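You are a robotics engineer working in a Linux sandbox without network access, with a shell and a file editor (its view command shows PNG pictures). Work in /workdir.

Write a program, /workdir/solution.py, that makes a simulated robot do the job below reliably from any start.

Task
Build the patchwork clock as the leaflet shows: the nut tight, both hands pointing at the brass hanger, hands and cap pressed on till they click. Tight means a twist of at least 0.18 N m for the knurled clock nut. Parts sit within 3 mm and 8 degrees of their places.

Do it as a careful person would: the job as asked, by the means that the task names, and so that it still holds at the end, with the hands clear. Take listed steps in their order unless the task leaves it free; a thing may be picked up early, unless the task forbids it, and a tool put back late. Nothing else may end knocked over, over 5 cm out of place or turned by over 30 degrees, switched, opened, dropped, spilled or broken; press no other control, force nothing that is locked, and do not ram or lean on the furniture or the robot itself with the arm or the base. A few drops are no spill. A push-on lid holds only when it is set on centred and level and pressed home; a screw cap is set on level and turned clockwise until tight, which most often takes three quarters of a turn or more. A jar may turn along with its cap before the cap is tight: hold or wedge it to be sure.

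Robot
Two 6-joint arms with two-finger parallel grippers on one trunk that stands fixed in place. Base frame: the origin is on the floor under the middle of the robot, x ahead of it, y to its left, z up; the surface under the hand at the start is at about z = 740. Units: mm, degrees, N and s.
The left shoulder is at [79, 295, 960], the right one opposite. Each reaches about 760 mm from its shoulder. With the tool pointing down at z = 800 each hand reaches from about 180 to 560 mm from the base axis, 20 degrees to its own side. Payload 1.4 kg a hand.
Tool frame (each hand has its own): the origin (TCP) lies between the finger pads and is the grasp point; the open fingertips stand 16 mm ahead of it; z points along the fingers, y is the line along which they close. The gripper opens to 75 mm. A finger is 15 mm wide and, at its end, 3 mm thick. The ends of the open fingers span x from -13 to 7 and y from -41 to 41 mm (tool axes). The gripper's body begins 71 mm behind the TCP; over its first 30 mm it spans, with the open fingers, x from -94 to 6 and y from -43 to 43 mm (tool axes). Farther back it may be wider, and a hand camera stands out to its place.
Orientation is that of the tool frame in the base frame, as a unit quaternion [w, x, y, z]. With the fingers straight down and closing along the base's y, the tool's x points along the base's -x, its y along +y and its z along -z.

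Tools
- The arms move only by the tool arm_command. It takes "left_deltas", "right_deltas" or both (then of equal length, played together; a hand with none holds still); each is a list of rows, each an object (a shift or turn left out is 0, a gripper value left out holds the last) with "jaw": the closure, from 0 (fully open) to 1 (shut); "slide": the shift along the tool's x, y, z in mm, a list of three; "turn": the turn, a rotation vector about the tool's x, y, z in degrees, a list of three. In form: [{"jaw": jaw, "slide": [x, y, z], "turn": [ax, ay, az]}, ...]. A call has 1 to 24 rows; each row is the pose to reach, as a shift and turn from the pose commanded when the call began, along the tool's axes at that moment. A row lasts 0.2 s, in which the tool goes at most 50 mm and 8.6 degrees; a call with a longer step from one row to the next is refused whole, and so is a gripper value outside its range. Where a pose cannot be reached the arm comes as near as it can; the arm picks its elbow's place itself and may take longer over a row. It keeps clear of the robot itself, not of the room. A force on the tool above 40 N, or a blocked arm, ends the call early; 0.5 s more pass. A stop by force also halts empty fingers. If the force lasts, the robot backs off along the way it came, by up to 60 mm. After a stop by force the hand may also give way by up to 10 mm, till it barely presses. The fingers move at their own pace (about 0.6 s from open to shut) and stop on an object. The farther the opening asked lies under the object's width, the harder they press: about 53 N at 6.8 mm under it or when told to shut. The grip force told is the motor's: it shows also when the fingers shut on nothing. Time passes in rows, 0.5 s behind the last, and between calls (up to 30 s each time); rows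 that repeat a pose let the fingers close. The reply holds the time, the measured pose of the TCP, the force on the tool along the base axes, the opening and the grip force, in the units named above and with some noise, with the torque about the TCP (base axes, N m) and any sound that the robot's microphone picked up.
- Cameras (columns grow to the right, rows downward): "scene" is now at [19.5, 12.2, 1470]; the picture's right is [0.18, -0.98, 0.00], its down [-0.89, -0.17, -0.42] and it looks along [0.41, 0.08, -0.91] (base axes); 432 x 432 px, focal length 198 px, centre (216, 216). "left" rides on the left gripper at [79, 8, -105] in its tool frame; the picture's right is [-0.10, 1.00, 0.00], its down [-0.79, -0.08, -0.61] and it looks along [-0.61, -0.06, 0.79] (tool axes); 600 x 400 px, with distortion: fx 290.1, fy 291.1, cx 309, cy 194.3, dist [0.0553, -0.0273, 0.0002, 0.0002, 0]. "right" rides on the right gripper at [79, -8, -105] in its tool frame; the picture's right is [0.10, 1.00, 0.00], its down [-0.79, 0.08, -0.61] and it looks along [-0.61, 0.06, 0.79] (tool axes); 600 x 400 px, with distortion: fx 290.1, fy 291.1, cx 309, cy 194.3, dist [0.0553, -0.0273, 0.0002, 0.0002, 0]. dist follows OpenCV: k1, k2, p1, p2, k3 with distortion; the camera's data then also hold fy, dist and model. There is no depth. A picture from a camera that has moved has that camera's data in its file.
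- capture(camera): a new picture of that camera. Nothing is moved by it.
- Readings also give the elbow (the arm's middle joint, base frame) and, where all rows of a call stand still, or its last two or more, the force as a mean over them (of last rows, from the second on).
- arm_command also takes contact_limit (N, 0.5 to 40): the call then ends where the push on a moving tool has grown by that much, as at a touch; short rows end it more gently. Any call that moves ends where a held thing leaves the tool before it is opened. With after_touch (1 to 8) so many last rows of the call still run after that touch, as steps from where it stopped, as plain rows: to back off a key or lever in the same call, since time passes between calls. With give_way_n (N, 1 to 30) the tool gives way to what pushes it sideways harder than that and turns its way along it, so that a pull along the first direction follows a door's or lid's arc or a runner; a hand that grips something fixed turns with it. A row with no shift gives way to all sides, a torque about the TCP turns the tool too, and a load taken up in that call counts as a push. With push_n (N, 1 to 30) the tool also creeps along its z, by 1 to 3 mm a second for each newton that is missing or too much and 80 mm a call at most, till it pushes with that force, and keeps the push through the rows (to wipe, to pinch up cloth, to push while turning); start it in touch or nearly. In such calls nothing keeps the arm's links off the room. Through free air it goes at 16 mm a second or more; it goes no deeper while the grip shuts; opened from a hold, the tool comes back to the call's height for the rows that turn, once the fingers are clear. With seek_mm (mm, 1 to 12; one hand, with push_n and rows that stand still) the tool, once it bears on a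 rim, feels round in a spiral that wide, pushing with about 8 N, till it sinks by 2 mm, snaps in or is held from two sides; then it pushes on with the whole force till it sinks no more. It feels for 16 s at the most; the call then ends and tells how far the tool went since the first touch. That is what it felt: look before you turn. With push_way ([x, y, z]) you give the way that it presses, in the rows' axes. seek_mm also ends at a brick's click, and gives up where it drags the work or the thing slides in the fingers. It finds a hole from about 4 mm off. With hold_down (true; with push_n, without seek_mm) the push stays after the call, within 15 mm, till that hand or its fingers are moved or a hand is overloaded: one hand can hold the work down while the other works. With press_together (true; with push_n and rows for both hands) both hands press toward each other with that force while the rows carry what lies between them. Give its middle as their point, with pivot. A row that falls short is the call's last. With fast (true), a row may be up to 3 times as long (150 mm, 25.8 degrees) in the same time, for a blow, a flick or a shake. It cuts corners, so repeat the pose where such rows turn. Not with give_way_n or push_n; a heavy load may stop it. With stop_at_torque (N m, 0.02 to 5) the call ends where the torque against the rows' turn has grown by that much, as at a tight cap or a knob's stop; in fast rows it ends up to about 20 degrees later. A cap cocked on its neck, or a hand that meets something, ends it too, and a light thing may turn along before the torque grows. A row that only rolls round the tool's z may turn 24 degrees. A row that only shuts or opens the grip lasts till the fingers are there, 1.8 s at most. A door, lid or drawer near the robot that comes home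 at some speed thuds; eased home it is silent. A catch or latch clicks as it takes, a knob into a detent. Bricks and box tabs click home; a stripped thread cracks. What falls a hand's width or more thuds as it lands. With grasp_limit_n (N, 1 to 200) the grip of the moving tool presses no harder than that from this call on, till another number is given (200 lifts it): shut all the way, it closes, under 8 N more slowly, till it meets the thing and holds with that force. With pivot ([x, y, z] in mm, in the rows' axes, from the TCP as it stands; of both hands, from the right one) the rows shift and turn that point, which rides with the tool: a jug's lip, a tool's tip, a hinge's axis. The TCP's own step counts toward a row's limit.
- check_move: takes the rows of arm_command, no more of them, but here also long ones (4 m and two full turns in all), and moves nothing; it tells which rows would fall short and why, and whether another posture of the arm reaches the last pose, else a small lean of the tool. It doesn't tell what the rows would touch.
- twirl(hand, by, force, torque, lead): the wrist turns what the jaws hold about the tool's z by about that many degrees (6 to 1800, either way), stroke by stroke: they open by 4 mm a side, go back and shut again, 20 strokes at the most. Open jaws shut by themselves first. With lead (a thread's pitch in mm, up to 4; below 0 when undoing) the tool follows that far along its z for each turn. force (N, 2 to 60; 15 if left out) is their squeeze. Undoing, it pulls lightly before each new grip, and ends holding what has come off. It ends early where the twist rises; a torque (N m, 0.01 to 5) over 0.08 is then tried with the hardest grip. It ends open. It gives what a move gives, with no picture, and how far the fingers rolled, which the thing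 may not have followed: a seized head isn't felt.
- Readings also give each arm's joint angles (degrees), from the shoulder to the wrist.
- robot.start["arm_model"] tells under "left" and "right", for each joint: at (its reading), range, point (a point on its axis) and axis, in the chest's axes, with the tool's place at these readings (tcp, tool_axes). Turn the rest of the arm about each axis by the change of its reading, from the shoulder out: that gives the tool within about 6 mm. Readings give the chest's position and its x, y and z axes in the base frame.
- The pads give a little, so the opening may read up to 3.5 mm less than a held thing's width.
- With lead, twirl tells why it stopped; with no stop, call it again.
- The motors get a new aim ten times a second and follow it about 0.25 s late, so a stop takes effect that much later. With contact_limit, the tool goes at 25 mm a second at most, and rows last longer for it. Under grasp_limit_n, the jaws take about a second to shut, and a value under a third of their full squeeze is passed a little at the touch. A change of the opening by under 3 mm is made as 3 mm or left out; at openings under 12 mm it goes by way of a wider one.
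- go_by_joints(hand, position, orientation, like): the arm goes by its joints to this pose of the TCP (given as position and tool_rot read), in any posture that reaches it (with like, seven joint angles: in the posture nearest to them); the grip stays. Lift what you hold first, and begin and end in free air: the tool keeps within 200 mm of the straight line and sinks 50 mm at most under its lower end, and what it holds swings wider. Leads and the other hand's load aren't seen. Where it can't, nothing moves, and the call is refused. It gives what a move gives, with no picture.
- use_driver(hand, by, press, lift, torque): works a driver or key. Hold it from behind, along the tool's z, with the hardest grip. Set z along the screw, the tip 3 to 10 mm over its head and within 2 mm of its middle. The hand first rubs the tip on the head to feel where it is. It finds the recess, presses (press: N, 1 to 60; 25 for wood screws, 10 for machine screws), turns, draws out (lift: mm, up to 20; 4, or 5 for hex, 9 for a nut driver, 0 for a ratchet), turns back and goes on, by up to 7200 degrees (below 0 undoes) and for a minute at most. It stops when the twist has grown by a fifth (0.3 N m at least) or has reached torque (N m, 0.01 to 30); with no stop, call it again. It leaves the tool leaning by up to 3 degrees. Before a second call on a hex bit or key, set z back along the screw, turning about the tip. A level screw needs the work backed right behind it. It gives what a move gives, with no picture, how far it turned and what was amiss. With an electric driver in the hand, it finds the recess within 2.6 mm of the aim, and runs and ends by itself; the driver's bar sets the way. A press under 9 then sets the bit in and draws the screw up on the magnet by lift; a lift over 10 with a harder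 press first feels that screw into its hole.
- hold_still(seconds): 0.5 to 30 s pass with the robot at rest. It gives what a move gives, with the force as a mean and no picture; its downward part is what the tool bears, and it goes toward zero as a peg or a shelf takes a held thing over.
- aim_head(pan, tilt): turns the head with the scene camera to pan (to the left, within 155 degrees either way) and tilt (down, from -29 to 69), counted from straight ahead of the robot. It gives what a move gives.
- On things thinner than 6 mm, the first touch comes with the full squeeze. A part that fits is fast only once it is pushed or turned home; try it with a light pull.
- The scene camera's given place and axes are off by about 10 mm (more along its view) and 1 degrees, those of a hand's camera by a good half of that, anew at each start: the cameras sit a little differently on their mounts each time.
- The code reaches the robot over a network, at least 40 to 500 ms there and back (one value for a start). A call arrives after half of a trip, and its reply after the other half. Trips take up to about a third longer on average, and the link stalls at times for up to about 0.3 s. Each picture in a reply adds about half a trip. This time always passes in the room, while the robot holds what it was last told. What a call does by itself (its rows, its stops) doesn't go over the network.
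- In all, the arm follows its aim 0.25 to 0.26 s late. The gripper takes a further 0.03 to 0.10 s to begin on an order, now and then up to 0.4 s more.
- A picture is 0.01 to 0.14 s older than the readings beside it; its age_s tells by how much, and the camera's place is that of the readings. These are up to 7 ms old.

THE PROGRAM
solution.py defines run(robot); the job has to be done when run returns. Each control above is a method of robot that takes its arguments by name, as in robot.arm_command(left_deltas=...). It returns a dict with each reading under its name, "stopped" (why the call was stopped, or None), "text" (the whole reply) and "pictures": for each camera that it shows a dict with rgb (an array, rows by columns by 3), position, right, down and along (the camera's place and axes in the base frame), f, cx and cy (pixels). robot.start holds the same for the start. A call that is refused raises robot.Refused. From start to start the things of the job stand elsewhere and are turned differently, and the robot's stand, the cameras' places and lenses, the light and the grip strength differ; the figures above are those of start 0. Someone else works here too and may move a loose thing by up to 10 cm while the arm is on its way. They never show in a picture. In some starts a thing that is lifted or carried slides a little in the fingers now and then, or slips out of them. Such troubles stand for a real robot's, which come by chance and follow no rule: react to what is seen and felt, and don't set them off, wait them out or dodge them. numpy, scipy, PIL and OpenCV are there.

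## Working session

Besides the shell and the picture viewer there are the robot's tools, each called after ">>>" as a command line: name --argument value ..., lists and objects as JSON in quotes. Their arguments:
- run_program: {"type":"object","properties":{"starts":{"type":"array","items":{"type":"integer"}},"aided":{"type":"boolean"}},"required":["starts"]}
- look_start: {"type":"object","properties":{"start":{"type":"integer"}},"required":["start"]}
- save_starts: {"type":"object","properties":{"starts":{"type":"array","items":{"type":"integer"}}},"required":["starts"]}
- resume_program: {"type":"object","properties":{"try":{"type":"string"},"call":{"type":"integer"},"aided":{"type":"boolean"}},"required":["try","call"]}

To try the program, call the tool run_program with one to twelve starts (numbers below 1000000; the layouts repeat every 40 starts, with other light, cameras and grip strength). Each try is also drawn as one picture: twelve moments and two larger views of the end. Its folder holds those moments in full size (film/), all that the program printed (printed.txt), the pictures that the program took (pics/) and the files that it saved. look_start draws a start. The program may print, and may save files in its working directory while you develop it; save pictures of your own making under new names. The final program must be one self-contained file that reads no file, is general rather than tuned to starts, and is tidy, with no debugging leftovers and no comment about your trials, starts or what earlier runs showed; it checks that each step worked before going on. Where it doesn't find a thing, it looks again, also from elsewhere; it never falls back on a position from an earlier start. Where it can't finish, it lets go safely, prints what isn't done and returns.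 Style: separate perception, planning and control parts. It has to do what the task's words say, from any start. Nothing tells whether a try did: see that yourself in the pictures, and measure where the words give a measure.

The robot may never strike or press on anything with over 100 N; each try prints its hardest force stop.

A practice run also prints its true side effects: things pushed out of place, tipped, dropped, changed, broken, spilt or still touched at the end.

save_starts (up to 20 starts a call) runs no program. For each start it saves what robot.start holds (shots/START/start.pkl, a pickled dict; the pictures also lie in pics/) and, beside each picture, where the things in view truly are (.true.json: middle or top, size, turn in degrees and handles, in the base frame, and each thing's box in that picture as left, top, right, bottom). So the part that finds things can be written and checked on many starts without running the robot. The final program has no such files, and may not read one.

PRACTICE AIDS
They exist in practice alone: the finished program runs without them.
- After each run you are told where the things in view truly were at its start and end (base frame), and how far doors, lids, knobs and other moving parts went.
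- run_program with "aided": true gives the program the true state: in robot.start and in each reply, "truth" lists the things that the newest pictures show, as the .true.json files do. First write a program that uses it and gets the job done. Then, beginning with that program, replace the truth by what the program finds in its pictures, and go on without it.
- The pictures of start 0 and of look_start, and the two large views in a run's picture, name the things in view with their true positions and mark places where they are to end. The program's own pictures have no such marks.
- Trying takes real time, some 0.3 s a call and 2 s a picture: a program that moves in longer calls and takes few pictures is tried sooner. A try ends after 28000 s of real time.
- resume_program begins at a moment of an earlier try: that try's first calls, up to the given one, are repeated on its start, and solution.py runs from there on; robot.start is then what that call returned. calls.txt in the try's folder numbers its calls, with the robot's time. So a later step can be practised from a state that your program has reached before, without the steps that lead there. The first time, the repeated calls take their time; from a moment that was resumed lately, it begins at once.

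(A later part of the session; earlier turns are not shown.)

```bash
cd /workdir && sed -n 1,420p src/f_task.py
```

```text
# ======================================================================== the job


class Hold:
    """A part in the fingers: its pose on the tool, and how surely its height there is known."""

    def __init__(self, arm, part, grip, pose, height_spread):
        self.arm, self.part, self.kind, self.grip = arm, part, part.kind, grip
        self.pose = self.expected = pose
        self.height_spread, self.width, self.agreement = height_spread, arm.opening, 0.0

    @property
    def is_empty(self):
        return self.arm.opening < 0.55 * self.width

    @property
    def where(self):
        return self.arm.tool @ self.pose

    def tool_for(self, pose):
        return pose @ self.pose.inverse()

    def correct_height(self, error):
        """Takes a height found by touch. The camera can only have erred along its line of sight."""
        sight = self.pose.p - self.arm.mount.p
        self.pose = self.expected = self.pose.shifted(sight * error / (self.arm.tool.R[2] @ sight))
        self.height_spread = 0.25

    def fit(self, view, behind, start, spread, reaches):
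        start = view.tool @ start
        closing, up = view.tool.R[:, 1], start.R[:, 2]
        axes = nearest_rotation(np.column_stack([np.cross(closing, up), closing, up]))
        return fit_part(view, self.kind, start, spread, behind, reaches, axes)

    def measure(self, view, behind=()):
        """Refits the part in the fingers, allowing for its having slid; behind: solids that may hide some of it."""
        def merit(slid):                # a part slides up or down far more readily than sideways
            return slid.agreement - 0.025 * flat_distance(slid.pose.p, view.tool(self.pose.p))

        spin = 0.1 if self.kind.is_round else 4
        fits = [self.fit(view, behind, self.expected @ level_pose([0, 0, 0], yaw),
                         [1.5, 0.6, self.height_spread, 0.7, 1.5, spin], (4, 3, 2))
                for yaw in ((0, -9, 9) if self.kind.is_hand else [0])]
        fit = max(fits, key=lambda f: f.points * f.agreement * (1.2 if f is fits[0] else 1))
        if fit.agreement < max(0.8 * self.agreement, 0.5):
            shifts = [[-5, 0, 0], [5, 0, 0], *np.outer([-8, -4, 0, 4], view.tool.R[2])]
            slid = max((self.fit(view, behind, self.pose.shifted(shift), [1.5, 0.6, 3, 2, 8, 2 * spin], (9, 5, 3, 2))
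                        for shift in shifts), key=merit)
            if merit(slid) > fit.agreement + 0.1:
                fit, self.expected, self.height_spread = slid, view.tool.inverse() @ slid.pose, 1.5
        if fit.agreement < 0.35:
            raise Trouble(f"the {self.kind.name} does not show in the fingers")
        self.pose, self.agreement = view.tool.inverse() @ fit.pose, max(fit.agreement, 0.9 * self.agreement)


class Builder:
    """Builds the clock step by step, checking each step in the hand cameras' pictures."""

    NUT_PRESS = 14.0                    # N; pressed down so hard, the plate does not turn along with the nut
    NUT_TWIST = 0.3                     # N m, well over what counts as tight
    GRIPPED_PUSH = 28                   # N; about here a part slides in the fingers
    STEEP_ARC = 220.0                   # mm; nearer to its base, a shoulder drags along what a finger comes down on
    HAND_SKEW = 8.0                     # degrees by which a hand may miss the hanger
    TURNS = 9                           # the most that are spent on one part
    LANDINGS = 4                        # how often a part is brought down on its seat before it is gripped anew

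    def __init__(self, robot):
        self.arms = [Arm(robot, side) for side in ("left", "right")]
        self.scene = Scene()
        self.hold = None
        self.haven = None               # where the held part can be put back
        self.last_seen = None           # where to begin looking for a part that has gone missing
        self.in_doubt = False           # whether the hands must be freed and the plate looked over before going on

    # ---------------------------------------------------------------- moving about

    def travel(self, arm, tool, opening=None):
        load = [filled(self.hold.pose(s), 3) for s in self.hold.kind.solids] if self.hold else []
        if not arm.in_step:
            arm.get_in_step()
        path = air_path(self.scene, arm, tool, load)
        arm.follow(path, jaw=None if opening is None else 1 - opening / FULL_OPENING)
        if np.linalg.norm(arm.tool.p - arm.kin.forward(path[-1]).p) > 17:
            arm.get_in_step()
            raise Trouble(f"something is in the way of the {arm.side} arm")

    def park(self, arm):
        home = arm.kin.mirroring(PARKED)
        if np.linalg.norm(arm.tool.p - home.p) > 25:
            self.travel(arm, home, FULL_OPENING)

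    def use(self, arm):
        for other in self.arms:
            if other is not arm:
                self.park(other)
                other.in_step = False       # a stop of one arm resets the other's command too

    # ---------------------------------------------------------------- finding things

    def look_from(self, arm, tools):
        """Pictures from those of the poses that the arm gets to."""
        views = []
        for tool in tools:
            try:
                self.use(arm)
                self.travel(arm, tool, FULL_OPENING)
                views.append(arm.look())
            except Trouble as trouble:
                print(f"{trouble}; doing without that picture")
        return views

    def sweep(self, arm, shift=0.0):
        """Pictures of this arm's half of the table, from its lookouts or from a little inboard and below them."""
        return self.look_from(arm, [arm.kin.mirroring(q).shifted([0, arm.kin.sign * shift, -shift]) for q in LOOKOUTS])

    def take_stock(self):
        """Looks over the table, calibrates both arms on the plate and lists the parts."""
        scene, views = self.scene, {}
        self.withdraw()
        for arm in self.arms:
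            views[arm] = self.sweep(arm)
            if not views[arm]:
                raise Trouble(f"the {arm.side} arm can't look over the table")
            arm.white = np.median([table_colour(view.raw) for view in views[arm]], axis=0)
            arm.mount = fit_fingers(sorted(views[arm], key=lambda view: view.tool.R[2, 2])[:4], arm.mount)
            views[arm] = [View(v.picture, v.reading, v.tool, arm.mount, v.opening, arm.white) for v in views[arm]]
        for _ in range(3):
            if self.calibrate(views):
                break
            views = {arm: self.sweep(arm, 35) for arm in self.arms}
        else:
            raise Trouble("the plate is nowhere to be seen")
        views = [view for arm in self.arms for view in views[arm]]
        scene.tape, scene.spread = find_tape(views), scene.plate(cylinder(PLATE_RADIUS, 0, 0, 12))
        self.list_parts(views, KINDS)

    def calibrate(self, views):
        """Finds the plate in each arm's pictures and adds more of it; tells whether these agree on the arms' errors.

        The arm that looks first also looks last, so that it shows if the plate is moved in between.
        """
        scene, shots, sightings = self.scene, [], []
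        found = [find_plate(view, [450, 0], 320) for arm in self.arms for view in views[arm]]
        if not any(found):
            return False
        scene.plate = max(filter(None, found), key=lambda fit: fit.points).pose
        for arm in self.arms[::-1]:
            poses = view_poses(scene, arm, scene.level_plate.p, (260, 330, 400, 470), 25)
            shots += [(arm, tool) for tool in varied(poses, 6, lambda tool, q: q * [2, 1, 1, 1, 1.5, 0.5])]
        for arm, tool in shots + shots[2:3]:
            views[arm] += self.look_from(arm, [tool])
        for arm, view in ((arm, view) for arm in self.arms for view in views[arm]):
            fit = find_plate(view, scene.plate.p, 130)
            if fit and fit.agreement > 0.6 and fit.visible > 0.5:
                fit.pose = nearest_hour(fit.pose, scene.plate.yaw)
                sightings.append((arm, view, fit))
        models, plate, agreeing = calibrate(self.arms, sightings)
        if (len(agreeing) < len(sightings) - 1 or any((abs(kin.offsets) > 7 * kin.OFFSET_SPREADS).any() for kin in models)
                or any(sum(arm is seen_by for seen_by, _, _ in agreeing) < 4 for arm in self.arms)
                or any(view is views[self.arms[-1]][-1] for _, view, _ in set(sightings) - set(agreeing))):
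            return False
        hanger = sum(hanger_votes(view, fit.pose) for _, view, fit in agreeing).argmax()
        scene.plate = plate @ Pose(R=PETAL_SEATS[hanger].R)
        for arm, kin in zip(self.arms, models):
            arm.kin = kin
            for view in views[arm]:
                view.place(kin.forward(view.reading + kin.offsets), arm.mount)
        return True

    def list_parts(self, views, kinds):
        """Adds the surest sightings of these kinds to the loose parts; doubtful ones get a closer look first."""
        scene, doubts = self.scene, dict.fromkeys(kinds, 0)

        def behind(kind):
            return scene.plate_solids() + scene.decoys(kind)

        def is_new(seen):
            return scene.missing(seen.kind) and all(flat_distance(seen.pose.p, part.pose.p) > 20 for part in scene.loose)

        for sighting in filter(is_new, gather_sightings(views, kinds, scene.level_plate, behind)):
            kind, candidates = sighting.kind, [sighting]
            if not sighting.is_sure and doubts[kind] < 3:
                doubts[kind] += 1
                closer = self.look_around(sighting.pose.p)
                candidates = gather_sightings(views + closer, [kind], scene.level_plate, behind)
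            for seen in filter(is_new, candidates):
                if seen.is_sure:
                    scene.loose.append(Part(kind, seen.pose))
                    scene.spread = np.vstack([scene.spread, seen.pose.p])

    def look_around(self, target, count=3):
        """Pictures of a place from several sides."""
        for arm in sorted(self.arms, key=lambda arm: flat_distance(arm.kin.base, target)):
            for distances in ((270, 340, 430), (400, 460, 520)):
                poses = view_poses(self.scene, arm, target, distances, 30)
                if len(poses) > 3:
                    return self.look_from(arm, varied(poses, count, lambda tool, q: unit(tool(arm.mount.p) - target)))
        return []

    def inspect(self, kind, place):
        """Looks closely around a place for missing parts of a kind, however they lie."""
        scene, views = self.scene, self.look_around(place)
        for pose in find_strays(views, kind, scene.alike(kind), scene.plate)[:scene.missing(kind)]:
            pose = right_side_up(views, kind, pose, UP if self.last_seen is None else self.last_seen.R[:, 2])
            if pose.tilt < 20 and pose(kind.middle)[2] < TABLE_HEIGHT + kind.height / 2 + 3.5:
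                pose = level_pose([*pose.p[:2], TABLE_HEIGHT], pose.yaw)
            seats = [seat for seat in scene.free_seats(kind) if np.linalg.norm(scene.plate(seat.p) - pose.p) < 7
                     and self.shows_seated(self.plate_sightings(views), kind, seat)]
            if seats:
                scene.built.append((kind, seats[0]))
            else:
                scene.loose.append(Part(kind, pose))
        self.list_parts(views, [kind])

    def search(self, kind):
        """Finds the missing parts of a kind: where something was last lost, on the plate, or anywhere else."""
        scene = self.scene
        for place in (self.last_seen, scene.level_plate):
            if scene.missing(kind) and place is not None:
                self.inspect(kind, np.array([*place.p[:2], TABLE_HEIGHT + 15]))
        self.last_seen, views = None, []
        for shift, arm in itertools.product((35, 0), self.arms):
            if scene.missing(kind):
                fresh = self.sweep(arm, shift)
                views += fresh
                self.list_parts(views, [kind])
                for pose in find_strays(fresh, kind, scene.alike(kind), scene.plate)[:3]:
                    if scene.missing(kind):
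                        self.inspect(kind, pose.p)
        if scene.missing(kind):
            self.uncover(kind)
        if not any(part.kind is kind for part in scene.loose) and scene.free_seats(kind):
            raise Trouble(f"the {kind.name} is nowhere to be seen")

    def uncover(self, kind):
        """Slides the plate off its place, and looks there for a part that may have lain under it."""
        scene = self.scene
        suspect = Part(kind, level_pose([*scene.plate.p[:2], TABLE_HEIGHT], 0))
        scene.loose.append(suspect)
        try:
            for _ in range(8):
                if not self.make_room():
                    break
        finally:
            scene.loose.remove(suspect)
        self.inspect(kind, suspect.pose.p)

    def review_plate(self):
        """Finds the plate anew and strikes off the parts that no longer sit on it."""
        scene = self.scene
        for _ in range(2):
            views = self.look_around(scene.level_plate.p)
            plate = plate_in_views(views, scene.plate, scene.built)
            if plate is None:
                continue
            before, scene.plate = scene.plate, plate
            if flat_distance(before.p, scene.plate.p) < 30:
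                sightings = self.plate_sightings(views)
                for kind, seat in scene.doubtful():
                    if sightings and not self.shows_seated(sightings, kind, seat) and kind not in scene.fast:
                        scene.built.remove((kind, seat))
                        scene.skews.pop(kind, None)
                return
        raise Trouble("the plate is nowhere to be seen")

    def plate_sightings(self, views):
        """The pictures that show the plate, each with the plate's pose as seen in it."""
        scene = self.scene
        fits = [refit_plate(view, scene.level_plate, scene.built) for view in views]
        return [(view, fit.pose) for view, fit in zip(views, fits) if fit.agreement > 0.5]

    def shows_seated(self, sightings, kind, seat):
        """Whether a sighting shows a part on its seat; for a petal, half of them must. Notes how well a hand points."""
        scene, skews = self.scene, []
        slack = 0 if kind.is_petal or kind in scene.fast else (FREE_DROPS[kind] - seat.p[2]) / 2
        for view, plate in sightings:
            pose = plate @ seat.raised(slack)
            seen = seated_pose(view, kind, pose, scene.screens(plate, kind, pose, view.camera.p))
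            if seen is not None:
                skews.append(wrap(seen.yaw - pose.yaw))
        if skews and kind.is_hand:
            scene.skews[kind] = float(np.median(skews))
        return len(skews) >= max(kind.is_petal * len(sightings) / 2, 1)

    def check_seat(self, arm, kind, seat):
        """Makes sure, from above a part that the arm has just left, that it sits in its place."""
        view = arm.look()
        self.sight_plate(view)
        if not self.shows_seated([(view, self.scene.plate)], kind, seat) and kind not in self.scene.fast:
            raise Trouble(f"the {kind.name} does not seem to sit in its place")

    def sight_part(self, arm, part):
        """Finds a part from the pose in which the arm hovers over it."""
        view, known, decoys = arm.look(), part.pose, self.scene.decoys(part.kind)
        self.last_seen = known
        if part.on_table:
            fits = find_parts(view, part.kind, TABLE_HEIGHT, lambda p: flat_distance(p, known.p) < 130, decoys)
            fits = [fit for fit in fits if all(flat_distance(fit.pose.p, other.pose.p) > 20
                                               for other in self.scene.loose if other is not part)]
            if not fits and not part.kind.is_petal:         # it may not stand out from the shadow around it
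                fit = fit_part(view, part.kind, known, [6, 6, 0.1, 0.3, 0.3, 3], (), (10, 6, 3, 2))
                fits = [fit] if fit.agreement > 0.55 and fit.visible > 0.45 else []
        else:
            fit = fit_part(view, part.kind, known, [6, 6, 2, 5, 5, 6], (), (10, 6, 3, 2))
            fits = [fit] if fit.agreement > 0.35 else []
        if not fits:
            self.scene.loose.remove(part)
            raise Moved(f"the {part.kind.name} is no longer there")
        pose = min(fits, key=lambda fit: flat_distance(fit.pose.p, known.p)).pose
        if not part.on_table:
            part.pose, change = pose, known.step_to(pose)
            if np.linalg.norm(change[:3]) > 8 or np.linalg.norm(change[3:]) > 10:
                raise Moved(f"the {part.kind.name} has moved")
            return pose
        part.pose = level_pose([*pose.p[:2], TABLE_HEIGHT], known.yaw if part.kind.is_round else pose.yaw)
        if shows_slot(view, part.kind, part.kind.overturned(pose)) > 0.5:
            part.pose = part.kind.overturned(part.pose)
            raise Moved(f"the {part.kind.name} lies upside down")
        if flat_distance(pose.p, known.p) > 15 or abs(wrap(part.pose.yaw - known.yaw)) > 8:
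            raise Moved(f"the {part.kind.name} has moved")
        return Pose(pose.p, part.pose.R)

    def sight_plate(self, view, near=False):
        """Refits the plate as this arm sees it now."""
        scene = self.scene
        others = self.hold.kind.at(view.tool @ self.hold.pose) if self.hold else []
        fits = []
        if near:
            fits.append(fit_plate(view, scene.plate, [2, 2, 1.5, 0.3, 0.3, 0.5], scene.built, others, (5, 3, 2)))
        if not fits or fits[0].agreement < 0.7:
            fits.append(refit_plate(view, scene.level_plate, scene.built, others))
        fit = max(fits, key=lambda fit: fit.agreement)
        if fit.agreement < 0.5 or fit.points < 40:
            raise Trouble("the plate is not where it was")
        scene.plate = fit.pose

    def observe(self, near=True):
        """One picture for both the held part and the plate."""
        hold, view = self.hold, self.hold.arm.look()
        self.sight_plate(view, near)
        hold.measure(view, self.scene.screens(self.scene.plate, hold.kind, hold.where, view.camera.p))

    # ---------------------------------------------------------------- taking up and setting down

    def straddle(self, arm, kind, pose, grip):
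        """Lands the open fingertips on the table, centred on a small part, and gives that part's pose."""
        for _ in range(3):
            goal = (pose @ grip.tool).raised(-grip.tips)(FINGERTIP)
            arm.poise(FINGERTIP, goal, (1.0, 5.0), 0.7)
            arm.sink(FINGERTIP, goal[2] - 4)
            view = arm.look()
            table = arm.tool(np.vstack(finger_points(PAD_OUTLINE, arm.opening)))[:, 2].min()
            start = Pose(view.on_plane(view.project(pose.p), table)[0], pose.R)
            fit = fit_part(view, kind, start, [2, 2, 0.1, 0.3, 0.3, 0.1], (), (5, 3, 2))
            pose = fit.pose if fit.agreement > 0.45 else start
            miss = arm.tool.inverse()((pose @ grip.tool).raised(-grip.tips)(FINGERTIP))
            if abs(miss[0]) < 1.2:
                break
        return pose

    def pick(self, part, stance):
        arm, grip, kind = stance.arm, stance.grip, part.kind
        part.pose = stance.pose             # a round part counts as turned the way it is gripped
        self.use(arm)
        self.travel(arm, stance.hover, grip.opening)
        pose = self.sight_part(arm, part)
        tool = pose @ grip.tool
        away = UP - tool.R[:, 1] * tool.R[2, 1]
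        rise = np.vstack(kind.at(pose))[:, 2].max() + 6 - tool(PAD_OUTLINE)[:, 2].min()
        arm.line(tool.shifted(away * max(rise, kind.height + 4)), 7)
        spread = [3, 3, kind.depth_spread, 0.3, 0.3, 0.1 if kind.is_round else 3]
        fit = fit_part(arm.look(), kind, pose, spread, self.scene.decoys(kind), (8, 4, 2))
        if fit.visible > 0.5:
            if fit.agreement < (0.45 if part.on_table else 0.25):
                raise Moved(f"the {kind.name} has moved")
            pose = fit.pose
        tool = pose @ grip.tool
        arm.line(tool.shifted(6 * away), 3)
        self.scene.loose.remove(part)
        by_touch = part.on_table and not kind.is_petal
        if by_touch and grip.tips and flat_distance(pose.p, arm.kin.base) < self.STEEP_ARC:
            arm.line(tool.raised(-2.5), 2, free=False)
        elif by_touch:
            pose = self.straddle(arm, kind, pose, grip)
        elif grip.exact:
            arm.poise(FINGERTIP, tool(FINGERTIP), (-1.0, 1.0), 1.0)
        else:
            arm.poise(FINGERTIP, tool(FINGERTIP), (-1.2, 2.2), 1.5)
        arm.squeeze(20 if kind.is_petal or kind is MEDALLION else 200)
        least, most = (grip.span - 5, grip.span + 2) if grip.exact else (max(grip.span - 22, 3), grip.span + 12)
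        if not least < arm.opening < most:
            raise Trouble(f"the fingers missed the {kind.name}")
        held = arm.tool.inverse() @ pose
        held.p[1] = grip.tool.inverse().p[1]
        self.hold = Hold(arm, part, grip, held, 0.25 if by_touch else 1.0)
        if fit.visible > 0.8 and part.on_table and not by_touch:
            self.hold.measure(arm.look(), self.scene.decoys(kind))
            self.hold.expected = self.hold.pose
        arm.rise(24, 1)

    def release(self, gap=8.0):
        hold, self.hold = self.hold, None
        self.last_seen = hold.where
        hold.arm.relax()
        hold.arm.open(hold.width + gap)
        hold.arm.rise(HOVER)

    def set_down(self, pose, blindly=False):
        """Puts the held part on the table. Unless it was seen to sit well in the fingers, it must be found anew."""
        hold, arm = self.hold, self.hold.arm
        self.travel(arm, hold.tool_for(pose.raised(24)))
        if not blindly:
            hold.measure(arm.look())
        arm.line(hold.tool_for(pose.raised(5 if blindly else 3)))
        arm.sink(hold.pose.p, pose.p[2] - 5)
        if not blindly:
            self.scene.loose.append(Part(hold.kind, level_pose([*hold.where.p[:2], TABLE_HEIGHT], hold.where.yaw)))
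        self.release(12)
```

```bash
cd /workdir && sed -n 420,830p src/f_task.py
```

```text
        self.release(12)

    def pull_in(self, part):
        """Draws a part that lies too far out to be gripped toward an arm. It has to be found anew after that."""
        pull, planned = plan_pull(self.scene, self.arms, part), part.pose
        if pull is None:
            self.last_seen = part.pose
            self.scene.loose.remove(part)
            raise Trouble(f"the {part.kind.name} is out of reach")
        arm, tool, shift = pull
        self.scene.pulls.append(tool)
        self.use(arm)
        self.travel(arm, tool.shifted(0.5 * shift + 35 * UP), 0)
        tool = tool.shifted(self.sight_part(arm, part).p - planned.p)
        self.scene.loose.remove(part)
        self.last_seen = part.pose.shifted(shift)
        arm.line(tool.raised(16))
        arm.sink(FINGERTIP, tool(FINGERTIP)[2] - 2)
        arm.wipe(FINGERTIP, shift, 4.0)
        arm.rise(HOVER)

    # ---------------------------------------------------------------- fitting parts

    def feel_for(self, search, point, mouth, depth, strokes):
        """Slides a point of the held part to and fro on a rim; tells whether it sank into the mouth beside it.

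        mouth: where on the plate that seems to be; depth: how far the part can sink there.
        """
        hold, arm, scene = self.hold, self.hold.arm, self.scene
        push, corrections = (5.5, (0, 1.5)) if hold.kind.is_petal else (7.5, (-1, 1))

        def offset():
            return scene.plate.inverse()(hold.where(point)) - mouth

        search.start = None
        for count in range(strokes + 1):
            if count:
                handy = scene.plate.R.T @ np.cross(UP, hold.where(point) - arm.kin.base)
                shift = search.next_stroke(offset(), unit(handy))
                arm.drag(hold.pose(point), scene.plate.R[:, :2] @ shift, search.pull)
            arm.wiggle(hold.pose(point), push)
            if offset()[2] + arm.YIELD * push < -0.7 * depth - 0.5:
                return True
            if hold.kind.is_petal:
                self.observe()
            else:
                self.sight_plate(arm.look(), near=True)
            if not -0.5 * depth < offset()[2] < 4:
                return offset()[2] < 0
            if not count:
                hold.correct_height(np.clip(-offset()[2], *corrections))
        return False

    def fit_petal(self, seat, stance):
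        """Lands the held petal a little to the side of its neighbours, and feels for its rib from there."""
        hold, arm, scene = self.hold, self.hold.arm, self.scene
        held_seat = scene.level_plate.inverse() @ stance.pose
        slot = np.array([-6.8 if held_seat.tilt > 1 else 3.7, 0, 0])
        depth = RIB_HEIGHT - held_seat(slot)[2]
        mouth, search = held_seat.raised(depth), Search(0.4, 2.0)
        neighbours = [other for _, other in scene.built if flat_distance(other.p, seat.p) < 30]
        aim = target = mouth.shifted(sum((seat.p - other.p) / 20 + 2.5 * seat.R[:, 0] for other in neighbours))
        self.travel(arm, hold.tool_for((scene.plate @ aim).raised(18)))
        for _ in range(self.LANDINGS):
            self.observe(near=False)
            arm.line(hold.tool_for(scene.plate @ aim.raised(2.5)), 4, free=False)
            arm.sink(hold.pose(slot), scene.plate(mouth(slot))[2] - 4)
            if self.feel_for(search, slot, mouth(slot), depth, 5):
                break
            miss = scene.plate.inverse()(hold.where(slot)) - target(slot)
            if miss[2] > 4:
                aim = aim.shifted(-0.6 * miss * [1, 1, 0])
            else:
                aim, target = (pose.shifted((mouth.p - target.p) / 2) for pose in (aim, target))
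            arm.rise(14)
        else:
            raise Trouble(f"the {hold.kind.name} does not go onto its rib")
        self.release(6)
        scene.built.append((hold.kind, seat))
        self.check_seat(arm, hold.kind, seat)

    def aim_at_shaft(self, stance):
        """Brings the held part to just over the tip of the shaft."""
        hold, arm, scene = self.hold, self.hold.arm, self.scene
        turn = scene.level_plate.R.T @ stance.pose.R
        self.travel(arm, hold.tool_for(scene.plate @ Pose(UP * (SHAFT_HEIGHT + 17), turn)))
        self.observe(near=False)
        for height in (9, 3):
            arm.line(hold.tool_for(scene.plate @ Pose(UP * (SHAFT_HEIGHT + height), turn)), 3, free=height > 5)
            self.observe()

    def thread_on(self):
        """Takes the held part down over each step of the shaft that its hole fits; tells whether it got to the end."""
        kind = self.hold.kind
        clearances = {top: kind.hole - radius for radius, top in SHAFT_STEPS if radius < kind.hole}
        for _ in range(len(clearances) + 2):
            rest = self.lower(centring=self.height_held() > min(clearances) - 1)
            level = min([*clearances, FREE_DROPS[kind]], key=lambda level: abs(level - rest))
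            if level not in clearances:
                self.sight_plate(self.hold.arm.look())
                aside = flat_distance(self.hold.where.p, self.scene.plate(UP * rest))
                return self.height_held() < level + 3 and aside < 3.5
            if not self.feel_for(Search(max(clearances[level], 0.35), 1.8), np.zeros(3), UP * level, 3.0, 10):
                break
        return False

    def lower(self, centring):
        """Takes the held part down along the shaft until it rests on something; gives its height over the plate."""
        hold, plate = self.hold, self.scene.plate
        while True:
            here = plate.inverse()(hold.where.p)
            shift = -6 * UP - centring * here * [1, 1, 0]
            hold.arm.line(hold.arm.tool.shifted(plate.R @ shift), 1.6, free=False)
            if self.height_held() > here[2] - 1.5:
                return self.height_held()

    def fit_on_shaft(self, seat, stance):
        hold, arm, scene, kind = self.hold, self.hold.arm, self.scene, self.hold.kind
        arm.sounds = ""
        for _ in range(self.LANDINGS):
            self.aim_at_shaft(stance)
            if self.thread_on() or arm.heard_click:
                break
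            arm.rise(SHAFT_HEIGHT + 12 - self.height_held())
        else:
            raise Trouble(f"the {kind.name} does not go down the shaft")
        for _ in range(3 * kind.is_hand):
            skew = wrap(hold.where.yaw - scene.plate.yaw)
            if abs(skew) < 2 or arm.heard_click:
                break
            arm.twist(hold.pose.p, -skew, 2)
            self.sight_plate(arm.look(), near=True)
        if kind is NUT:
            arm.twist(hold.pose.p, -40, 8)
        elif kind is not MEDALLION and self.push_till_click(arm, hold.pose.p, self.GRIPPED_PUSH):
            scene.fast.add(kind)
        self.release()
        scene.built.append((kind, seat))
        self.check_seat(arm, kind, seat)

    @staticmethod
    def push_till_click(arm, point, most):
        """Presses a point of the tool down harder and harder, up to so many N; tells whether something clicked."""
        try:
            for force in range(8, most + 1, 5):
                if not arm.heard_click:
                    arm.press(point, -force * UP)
            arm.let_up(point)
        except Stopped:
            arm.get_in_step()
        return arm.heard_click

    def press_on(self, kind):
        """Presses a part that sits on the shaft home with both fingertips."""
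        scene = self.scene
        stance = plan_press(scene, self.arms, kind)
        if stance is None:
            raise Trouble(f"the {kind.name} is out of reach")
        arm, start = stance.arm, scene.level_plate.inverse() @ stance.tool
        tips = stance.tool.inverse()(stance.pose(UP * kind.height))
        self.use(arm)
        self.travel(arm, (scene.plate @ start).raised(HOVER), stance.grip.span)
        self.sight_plate(arm.look())
        for height in (22, 8):
            arm.line((scene.plate @ start).raised(height), 3)
            self.sight_plate(arm.look(), near=True)
            arm.poise(tips, scene.plate(start(tips)), (height - 3, height + 3), 0.8)
        arm.sink(tips, scene.plate(start(tips))[2] - 2)
        arm.sounds = ""
        clicked = self.push_till_click(arm, tips, HARDEST_PUSH)
        arm.rise(HOVER)
        if not clicked:
            raise Trouble(f"the {kind.name} does not click")
        scene.fast.add(kind)
        arm.open(32)
        self.check_seat(arm, kind, SEATS[kind][0])

    def reach_down(self, stance, opening):
        """Takes the open fingers down to a stance at the shaft."""
        arm, scene = stance.arm, self.scene
        on_plate = scene.level_plate.inverse() @ stance.tool
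        self.use(arm)
        self.travel(arm, (scene.plate @ on_plate).raised(HOVER + 8), opening)
        self.sight_plate(arm.look())
        arm.line((scene.plate @ on_plate).raised(2), 4)

    def grip_on_shaft(self, stance, force):
        """Centres the open fingers on the shaft and shuts them; gives the gripped thing's middle on the tool."""
        arm, scene = stance.arm, self.scene
        self.sight_plate(arm.look(), near=True)
        place = scene.plate(UP * (stance.pose.p[2] - FACE_HEIGHT))
        arm.poise(stance.grip.tool.inverse().p, place, (-1.2, 1.0), 2.0)
        arm.squeeze(force)
        if abs(arm.opening - stance.grip.span + 1.2) > 3:
            raise Trouble("the fingers missed their hold at the shaft")
        return arm.tool.inverse()(place) * [1, 0, 1]

    @staticmethod
    def let_go(arm, opening, height=HOVER):
        arm.relax()
        arm.open(opening)
        arm.rise(height)

    def set_hand(self, kind):
        """Turns a hand that sits loosely on the shaft until it points at the hanger."""
        scene, seat = self.scene, SEATS[kind][0]
        found = seat_stances(scene, self.arms, kind, seat @ level_pose(UP, scene.skews[kind]))
        if not found:
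            raise Trouble(f"the {kind.name} is out of reach")
        arm = found[0].arm
        self.reach_down(found[0], 32)
        middle = self.grip_on_shaft(found[0], 200)
        arm.twist(middle, -scene.skews[kind], 2)
        self.let_go(arm, 32)
        self.check_seat(arm, kind, seat)

    def snug_up(self, arm, middle):
        """Turns the gripped nut on by a few degrees at a time; tells whether it resists as a tight one does."""
        arm.press(middle, -self.NUT_PRESS * UP)
        for _ in range(5):
            if arm.kin.margin(arm.q) < 8:
                break
            arm.twist(middle, -7, self.NUT_PRESS)
            if arm.twist_felt > self.NUT_TWIST:
                return arm.opening > 2 * NUT.radius - 4.5
        return False

    def tighten(self):
        """Turns the nut stroke by stroke, pressing the plate onto the table, until it is tight."""
        scene = self.scene
        stance, stroke = plan_strokes(scene, self.arms)
        if stance is None:
            raise Trouble("the nut is out of reach")
        arm, start = stance.arm, stance.tool
        self.reach_down(stance, 40)
        for _ in range(3000 // stroke):
            middle = self.grip_on_shaft(stance, 200)
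            arm.press(middle, -self.NUT_PRESS * UP)
            try:
                arm.twist(middle, -stroke, self.NUT_PRESS, stop_at_torque=0.2)
            except Stopped:
                arm.get_in_step()
                if self.snug_up(arm, middle):
                    break
            arm.relax()
            arm.open(40)
            start = start.shifted(scene.plate(UP * NUT_GRIP_HEIGHT) - start(middle))
            arm.twist(middle, (bearing(start.R[:, 1]) - bearing(arm.tool.R[:, 1]) + 60) % 360 - 60, end=start)
        else:
            raise Trouble("the nut does not go tight")
        scene.fast.add(NUT)
        self.let_go(arm, 40)

    def slide_plate(self, place):
        """Takes the plate by its middle and slides it over the table."""
        scene = self.scene
        stance = plan_slide(scene, self.arms, place)
        if stance is None:
            raise Trouble("the plate is out of reach")
        arm, span = stance.arm, stance.grip.span
        self.reach_down(stance, min(span + 26, FULL_OPENING))
        self.grip_on_shaft(stance, 30)
        held, shift = arm.tool.inverse() @ scene.plate, (place - scene.plate.p) * [1, 1, 0]
        arm.line(arm.tool.shifted(shift + 5 * unit(shift)), 4, free=False)
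        scene.plate = arm.tool @ held
        self.let_go(arm, span + 18, HOVER + 8)
        self.review_plate()

    def height_held(self):
        return (self.scene.plate.inverse() @ self.hold.where).p[2]

    def plan(self, kind, seats):
        """The best next carry that the robot's own body is not in the way of; None if there is none."""
        scene = self.scene
        while True:
            plan = plan_carry(scene, self.arms, [part for part in scene.loose if part.kind is kind], seats)
            if plan is None:
                return None
            self.use(plan.start.arm)
            blocked = [s for s in (plan.start, plan.end) if s.cramp
                       and not s.arm.can_reach([s.hover, s.tool.raised(18), s.tool.shifted([-4, 0, -3])], s.grip.opening)]
            if not blocked:
                return plan
            scene.blocked += blocked

    def carry(self, kind):
        """Takes a part of this kind to its seat, or to a place from which that can be done."""
        if self.scene.missing(kind):
            self.search(kind)
            if not self.scene.free_seats(kind):
                return
        plan = self.plan(kind, self.scene.free_seats(kind))
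        if plan:
            self.carry_out(plan)
        else:
            self.pull_in(next(part for part in self.scene.loose if part.kind is kind))

    def carry_out(self, plan):
        self.haven = plan.start.pose if plan.seat else plan.end.pose
        self.scene.setbacks.append(plan.start)
        self.pick(plan.part, plan.start)
        self.scene.setbacks[-1] = plan.end
        if plan.seat is None:
            self.set_down(plan.end.pose, blindly=not plan.part.on_table or plan.end.pose.tilt > 1)
        elif plan.part.kind.is_petal:
            self.fit_petal(plan.seat, plan.end)
        else:
            self.fit_on_shaft(plan.seat, plan.end)
        self.scene.setbacks.pop()

    def make_room(self):
        """Does one thing toward a better place for the plate, if it needs one; tells whether it did."""
        scene = self.scene
        place, in_the_way = plan_shift(scene, self.arms)
        if place is None:
            return False
        for part in in_the_way:
            plan = plan_righting(scene, part, pick_stances(scene, self.arms, part), [place])
            if plan:
                self.carry_out(plan)
                return True
        self.slide_plate(place)
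        return True

    def free_hands(self):
        """Backs both hands out of whatever they were doing; a part still held goes back onto the table."""
        for arm in self.arms:
            if not arm.in_step:
                arm.get_in_step()
            hold = self.hold if self.hold and self.hold.arm is arm else None
            if hold and not hold.is_empty:
                arm.rise(max(FACE_HEIGHT + SHAFT_HEIGHT + 8 - hold.where.p[2], 10) if not hold.kind.is_petal else 15)
                self.set_down(self.haven, blindly=True)
            elif hold:
                self.last_seen, self.hold = hold.where, None
            if arm.tool(FINGERTIP)[2] < FACE_HEIGHT + SHAFT_HEIGHT + 10:
                if arm.opening < FULL_OPENING - 5:
                    arm.open(arm.opening + 6)
                arm.rise(HOVER)

    def work_on(self, kind, turn):
        """Does the next thing toward finishing a step. A hand can't be turned once it has clicked home."""
        scene = self.scene
        if scene.unfinished()[:1] != [kind]:
            return
        if scene.free_seats(kind):
            if not self.make_room():
                self.carry(kind)
        elif kind is NUT:
            self.tighten()
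        elif abs(scene.skews.get(kind, 0)) > min(3.5 + 0.5 * turn, self.HAND_SKEW - 1):
            self.set_hand(kind)
        else:
            self.press_on(kind)
        self.in_doubt = kind.is_petal and MEDALLION in scene.unfinished()[:1]

    def attempt(self, step, *arguments):
        """Tries a step, after sorting things out if the one before went wrong."""
        try:
            if self.in_doubt:
                self.free_hands()
                self.review_plate()
                self.in_doubt = False
            step(*arguments)
        except Trouble as trouble:
            print(f"{trouble}; trying again")
            self.in_doubt = self.in_doubt or not isinstance(trouble, Moved)

    def build(self):
        """Finds the parts that have not shown yet, then works on the first unfinished step until all are done."""
        scene, turns = self.scene, dict.fromkeys(KINDS, 0)
        for kind in filter(scene.missing, KINDS):
            self.attempt(self.search, kind)
        while scene.unfinished():
            kind = scene.unfinished()[0]
            turns[kind] += 1
            if turns[kind] > self.TURNS * kind.count:
                raise Trouble(f"there is no headway with the {kind.name}")
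            self.attempt(self.work_on, kind, turns[kind])

    def report(self):
        left = [f"fitting the {kind.name}" for kind in self.scene.unfinished()]
        left += [f"pointing the {kind.name}" for kind, skew in self.scene.skews.items() if abs(skew) > self.HAND_SKEW]
        return "not done: " + ", ".join(left) if left else "the clock is built"

    def withdraw(self):
        """Leaves both hands empty and clear of the work."""
        for _ in range(3):
            try:
                self.free_hands()
                for arm in self.arms:
                    self.park(arm)
                return
            except Trouble as trouble:
                print(trouble)


def run(robot):
    builder = Builder(robot)
    try:
        builder.take_stock()
        builder.build()
    except Trouble as trouble:
        print(f"stopping: {trouble}")
    builder.withdraw()
    print(builder.report())
```

```bash
cd /workdir && grep CHECKPOINT runs/042_start56/log.txt | tail -12; W=200 ./lg 042_start56 "PLAN|TROUBLE|on seat|FELT|SEATED|CHECKPOINT" | tail -50; cat src/b_shapes.py
```

```text
[868 1885s] CHECKPOINT 868 fit_on_shaft
[898 1941s] CHECKPOINT 898 plan minute hand
[923 1992s] CHECKPOINT 923 plan minute hand
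[948 2040s] CHECKPOINT 948 fit_on_shaft
[1173 2480s] CHECKPOINT 1173 plan minute hand
[1198 2533s] CHECKPOINT 1198 fit_on_shaft
[1426 2977s] CHECKPOINT 1426 plan minute hand
[1444 3021s] CHECKPOINT 1444 fit_on_shaft
[1529 3178s] CHECKPOINT 1529 plan cap
[1557 3234s] CHECKPOINT 1557 plan cap
[1577 3273s] CHECKPOINT 1577 fit_on_shaft
[1634 3385s] CHECKPOINT 1634 end
[1173 2480s] CHECKPOINT 1173 plan minute hand
[1173 2480s] PLAN (minute hand, left, lean, 5, exact, True, cramp 0, from, [298.88, -60.35, 740. ], to, [342.24, 146.05, 801.5 ], seat, q, [-55., 53., -11., 44., 0., -16.], [-26., 25., 22., 40., 2., -
[1198 2533s] CHECKPOINT 1198 fit_on_shaft
[1200 2538s] on seat [-3.98 0.43 68.53] rv[ 0.35 0.79 -1.73] TRUE [-13.4 -0.1 29.5] 1 tilt 0
[1202 2541s] on seat [-0.93 -0.26 60.6 ] rv[-0.15 -0.03 -0.34] TRUE [-13.4 -0.1 29.5] 1 tilt 0
[1204 2543s] on seat [-0.68 -0.75 55.56] rv[-0.4 -0.53 0.02] TRUE [-13.4 -0.1 29.5] 1 tilt 0
[1219 2574s] FELT True [ 0.1 -0.42 -5.11] TRUE [22.7 24.1 20. ] -133 tilt 0
[1252 2636s] FELT False [-0.22 0.2 -0.05] TRUE [22.7 24.1 20. ] -133 tilt 0
[1256 2642s] on seat [ 0.55 0.18 65.37] rv[ 0.09 1.32 -0.18] TRUE [-13.5 -1.1 29.5] 1 tilt 0
[1258 2645s] on seat [ 1.51 -1.41 60.02] rv[-0.19 0.12 -0.41] TRUE [-13.5 -1.1 29.5] 1 tilt 0
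[1260 2648s] on seat [ 1.19 -0.59 54.12] rv[-0.12 -0.45 -0.37] TRUE [-13.5 -1.1 29.5] 1 tilt 0
[1272 2673s] FELT True [ 0.34 0.28 -5.25] TRUE [22.4 25.5 20. ] -132 tilt 0
[1305 2736s] FELT False [-0.12 0.32 -0.01] TRUE [22.4 25.5 20. ] -132 tilt 0
[1309 2742s] on seat [-2.02 0.62 65.02] rv[ 0.1 1.4 -0.13] TRUE [-12.4 -0.2 29.5] 1 tilt 0
[1311 2745s] on seat [-0.25 -0.8 59.53] rv[ 0.04 0.02 -0.04] TRUE [-12.4 -0.2 29.5] 1 tilt 0
[1313 2747s] on seat [ 1.86 -1.89 56.4 ] rv[-0.31 -0.6 -0.38] TRUE [-12.4 -0.2 29.5] 1 tilt 0
[1316 2756s] FELT True [-1.02 -0.22 -5.3 ] TRUE [22.4 25.5 20. ] -132 tilt 0
[1349 2818s] FELT False [-0.25 -0.3 -0.12] TRUE [22.4 25.5 20. ] -132 tilt 0
[1353 2824s] on seat [-2.34 0.56 64.87] rv[ 0.46 0.86 -0.61] TRUE [-13.4 -0.1 29.5] 1 tilt 0
[1355 2827s] on seat [ 2.04 -0.41 61.23] rv[-0.34 -0.26 -0.43] TRUE [-13.4 -0.1 29.5] 1 tilt 0
[1357 2830s] on seat [ 2.68 -0.32 55.47] rv[-0.15 0.19 -0.39] TRUE [-13.4 -0.1 29.5] 1 tilt 0
[1363 2844s] FELT True [-3. -0.9 -4.7] TRUE [22.4 25.5 20. ] -132 tilt 0
[1396 2906s] FELT False [-0.02 0.32 0.18] TRUE [22.4 25.5 20. ] -132 tilt 0
[1398 2910s] TROUBLE in fit_on_shaft the minute hand does not go down the shaft
[1417 2952s] SEATED hour hand True 3 1.1792990041399491
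[1426 2977s] CHECKPOINT 1426 plan minute hand
[1426 2977s] PLAN (minute hand, left, lean, 5, exact, True, cramp 0, from, [291.77, -59.25, 740. ], to, [343.86, 145.44, 801.5 ], seat, q, [-55., 51., -8., 43., 2., -36.], [-25., 24., 23., 40., 3., -5
[1444 3021s] CHECKPOINT 1444 fit_on_shaft
[1446 3026s] on seat [-4.11 -1.91 66.74] rv[ 0.34 0.99 -1.94] TRUE [-13.4 -0.1 29.5] 1 tilt 0
[1448 3029s] on seat [-0.03 -0.9 60.36] rv[-0.25 0.05 -0.16] TRUE [-13.4 -0.1 29.5] 1 tilt 0
[1450 3032s] on seat [ 0.26 0.2 55.12] rv[-0.23 -0.8 -0.84] TRUE [-13.4 -0.1 29.5] 1 tilt 0
[1456 3045s] FELT True [-3.07 -0.14 -5.03] TRUE [22.4 25.5 20. ] -132 tilt 0
[1489 3107s] FELT False [-0.76 -0.34 0.16] TRUE [22.3 24.5 20. ] -132 tilt 0
[1493 3114s] on seat [ 2.81 0.82 67.02] rv[-0.83 0.81 0.72] TRUE [-13.4 -0.1 29.5] 1 tilt 0
[1495 3116s] on seat [ 1.4 0.06 59.12] rv[-0.14 -0.67 -0.22] TRUE [-13.4 -0.1 29.5] 1 tilt 0
[1497 3119s] on seat [-0.43 -0.58 54.64] rv[ 0.24 -1.01 -1.45] TRUE [-13.4 -0.1 29.5] 1 tilt 0
[1509 3144s] FELT True [-2.98 -0.66 -5.31] TRUE [22.3 24.5 20. ] -132 tilt 0
[1514 3155s] FELT True [-1.68 -0.43 -6.55] TRUE [22.3 24.5 20. ] -132 tilt 0
[1529 3178s] SEATED minute hand True 1 0.38665473227081293
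[1529 3178s] CHECKPOINT 1529 plan cap
[1529 3178s] PLAN (cap, right, lean, 30, exact, True, cramp 0, from, [ 480.4 , -235.23, 740. ], to, [290., -40., 740.], RELAY, q, [11., 36., 28., -2., -5., 10.], [ 48., 25., 47., -11., 7., -10.] 1.0s
[1557 3234s] CHECKPOINT 1557 plan cap
[1557 3234s] PLAN (cap, left, lean, 5, exact, True, cramp 0, from, [291.12, -42.3 , 740. ], to, [350.02, 147.49, 809.5 ], seat, q, [-56., 49., -4., 40., -1., 4.], [-27., 26., 19., 41., -0., -3.] 0.7s
[1577 3273s] CHECKPOINT 1577 fit_on_shaft
[1579 3278s] on seat [-0.32 1.51 66.98] rv[ -0.58 -1.26 -29.99] TRUE [20.1 0.5 29.5] 1 tilt 0
[1581 3280s] on seat [-0.77 2.34 58.71] rv[ 0.04 0.1 -29.77] TRUE [20.1 0.5 29.5] 1 tilt 0
[1583 3283s] on seat [ 0.82 0.68 55.08] rv[ -0.09 -0.52 -29.84] TRUE [20.1 0.5 29.5] 1 tilt 0
[1614 3342s] FELT True [-1.49 1.01 -3.81] TRUE [-0.1 -0.4 20. ] -132 tilt 0
[1626 3362s] SEATED cap True 1 
[1634 3385s] CHECKPOINT 1634 end


# ======================================================================== the kit and the gripper


def prism(outline, bottom, top):
    outline = np.asarray(outline, float)
    return np.vstack([np.c_[outline, np.full(len(outline), float(z))] for z in (bottom, top)])


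def mirrored(half):
    return list(half) + [(x, -y) for x, y in reversed(half) if y]


def circle(radius, corners=24):
    a = np.arange(corners) * 2 * np.pi / corners
    return radius * np.c_[np.cos(a), np.sin(a)]


def cylinder(radius, bottom, top, corners=24):
    return prism(circle(radius, corners), bottom, top)


class Kind:
    """A sort of part, as convex solids. Its frame lies in its underside, x toward a wide end or a point."""

    def __init__(self, name, colour, solids, hole=0.0, count=1):
        self.name, self.colour, self.solids, self.hole, self.count = name, colour, solids, hole, count
        points = np.vstack(solids)
        self.height = float(points[:, 2].max())
        self.radius = float(np.hypot(points[:, 0], points[:, 1]).max())
        self.is_petal, self.is_hand = name.endswith("petal"), name.endswith("hand")
        self.is_round = not (self.is_petal or self.is_hand)
        self.depth_spread = 1.5 if self.is_petal else 0.1       # only a large outline tells how far away it is
        self.middle = np.array([0.35 * self.radius if self.is_hand else 4.0 * self.is_petal, 0, self.height / 2])
        centre, self.footprint = cv2.minEnclosingCircle(points[:, :2].astype(np.float32))
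        self.centre = np.array([*centre, 0.0])

    def overturned(self, pose):
        """The pose with the same outline and the other side up."""
        return pose @ Pose(UP * (10.5 if self.is_petal else self.height), rot_x(180))

    def at(self, pose):
        return [pose(solid) for solid in self.solids]

    def centred(self, pose):
        """The pose, shifted so that the part's footprint lies around the place of its origin."""
        return pose.shifted(-pose.R @ self.centre * [1, 1, 0])


PETAL_OUTLINE = np.array(mirrored([(-29.45, 5.8), (18.7, 18.65), (23.4, 16.9), (27.2, 11.7), (29.45, 3.8)]))
PETAL_BODY = np.vstack([prism(PETAL_OUTLINE, 0, 10.5), prism(0.4 * PETAL_OUTLINE, 11.5, 12)])
PETAL_COLOURS = ("red", "yellow", "green", "blue", "purple", "pink")
PETALS = [Kind(colour + " petal", colour, [PETAL_BODY], count=2) for colour in PETAL_COLOURS]
HUB = cylinder(9.0, 0, 6.2)
MEDALLION = Kind("medallion", "cream", [cylinder(28.0, 0, 8, 36)], hole=5.3)
NUT = Kind("nut", "brass", [cylinder(12.6, 0, 8)], hole=5.2)
HOUR_HAND = Kind("hour hand", "black", [HUB, prism(mirrored([(7, 3.05), (35, 6), (50, 0)]), 0.6, 2)], hole=3.55)
MINUTE_HAND = Kind("minute hand", "black", [HUB, prism(mirrored([(7, 3.0), (53.3, 4), (76, 0)]), 0.6, 2)], hole=2.55)
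CAP = Kind("cap", "orange", [np.vstack([cylinder(7.3, 0, 8), cylinder(3.6, 9.2, 9.5, 12)])], hole=1.5)
FASTENERS = [NUT, HOUR_HAND, MINUTE_HAND, CAP]
KINDS = [*PETALS, MEDALLION, *FASTENERS]            # in the leaflet's order

# The plate's frame lies in its face, at the shaft, with x toward the hanger.
TABLE_HEIGHT = 740.0
FACE_HEIGHT = TABLE_HEIGHT + 23.5
PLATE_RADIUS = 94.0
PLATE_DISC = np.vstack([cylinder(PLATE_RADIUS, -6.8, -0.9, 96), cylinder(PLATE_RADIUS - 0.9, -7.7, 0, 96)])
HANGER = prism(mirrored([(90, 11), (113, 11), (118.5, 9.5), (122.5, 5.5), (124, 0)]), -5.5, -2.5)
RIB_HEIGHT = 5.4
RIBS = [prism(mirrored([(47.45, 2), (66.8, 2)]), 0, RIB_HEIGHT) @ rot_z(-30 * hour).T for hour in range(12)]
PETAL_SEATS = [level_pose(rot_z(-30 * hour)[:, 0] * 53.5, -30 * hour) for hour in range(12)]
SHAFT_STEPS = [(1.2, 50.5), (2.25, 45.5), (3.25, 37.5), (4.9, 28.7)]        # the radius and the top of each
SHAFT = [cylinder(radius, 0, top, 12) for radius, top in SHAFT_STEPS]
SHAFT_HEIGHT = SHAFT_STEPS[0][1]
SEATS = {kind: PETAL_SEATS[hour::6] for hour, kind in enumerate(PETALS)}
SEATS.update({kind: [Pose([0, 0, height])] for kind, height in (
    (MEDALLION, 12.0), (NUT, 20.0), (HOUR_HAND, 30.0), (MINUTE_HAND, 38.0), (CAP, 46.0))})
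TAPE = [prism([(-12, y), (12, y), (12, y + 40), (-12, y + 40)], 0, 0.5) for y in range(-800, 800, 40)]
FREE_DROPS = {MEDALLION: 12.0, NUT: 24.7, HOUR_HAND: 31.5, MINUTE_HAND: 40.0, CAP: 47.0}   # how low each goes by itself

# One finger in tool axes, y counted from its pad: the edges that the hand camera sees, and its bulk.
FINGER_EDGES = np.array([[5.64, 17.05, -34.5], [5.61, 12.05, -22.5], [5.45, 7.67, -11.6], [5.44, 2.73, 15.86],
                         [4.54, 0.34, 16.03], [-5.62, 0.28, 15.94], [-18.41, 0.25, 1.66], [-28.4, 0.92, -9.5],
                         [-49.51, 2.18, -34.5]])
FINGER_SOLIDS = [np.array([[5.5, 0, 16], [5.5, 2.8, 16], [-5.6, 0, 16], [-5.6, 2.8, 16],
                           [5.5, 0, -11.6], [5.5, 7.7, -11.6], [-30, 0, -11.6], [-30, 7.7, -11.6]]),
                 np.array([[5.5, 0, -11.6], [5.5, 7.7, -11.6], [-30, 0, -11.6], [-30, 7.7, -11.6],
                           [6, 0, -72], [6, 34, -62], [6, 34, -72], [-82, 0, -72], [-82, 24, -72]])]
PAD_OUTLINE = np.array([[5.5, 0, -11.6], [5.5, 0, 16], [-5.6, 0, 16], [-30, 0, -11.6]])
PALM = prism(mirrored([(-94, 48), (10, 48)]), -100, -63)
CAMERA_BODY = np.array([[x, y, z] for y in (-30, 30) for x, z in ((62, -118), (96, -92), (110, -110), (76, -136))])
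# What the robot keeps apart: points of the hand, each with its least distance to the platform and to the arm's foot.
HAND_SPHERES = np.array([[x, side * y, z, platform, foot] for side in (-1, 1) for x, y, z, platform, foot in (
    (95, 12, -122, 15, 62), (-6, 34, 0, 25, 64), (-1, 53, -54, 19, 81), (-85, 50, -59, 22, 84), (-42, 16, -65, 57, 116))])
KEEP_OUT_MIDDLE, KEEP_OUT_HALF_SIZE = np.array([0, 0, 823.5]), np.array([157, 427, 30.5])
PLATFORM_FRONT, PLATFORM_END, PLATFORM_HEIGHTS = 167.0, 420.0, (793.5, 854.0)      # the black slab under the arms
FINGERTIP = np.array([0.0, 0.0, 16.0])
FULL_OPENING = 75.0


def finger_points(points, opening):
    """The given points of a finger, for both fingers, in tool axes."""
    return [(points + [0, opening / 2, 0]) * [1, side, 1] for side in (-1, 1)]


def gripper_solids(opening):
    return [PALM] + [solid for piece in FINGER_SOLIDS for solid in finger_points(piece, opening)]


def filled(solid, steps):
    """Points on the straight lines between all corners of a convex solid."""
    a, b = np.triu_indices(len(solid), 1)
    points = np.linspace(solid[a], solid[b], steps).reshape(-1, 3)
    return np.unique(np.round(points / 1.5), axis=0) * 1.5


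HAND_CORNERS = np.vstack([CAMERA_BODY, *gripper_solids(FULL_OPENING)])
FINGER_CLOUD = np.vstack([FINGER_SOLIDS[0], filled(FINGER_SOLIDS[0], 7), filled(FINGER_SOLIDS[1], 7)])
BODY_CLOUD = np.vstack([filled(PALM, 5), filled(CAMERA_BODY, 4)])


def gripper_cloud(opening):
    return np.vstack([BODY_CLOUD, *finger_points(FINGER_CLOUD, opening)])
```

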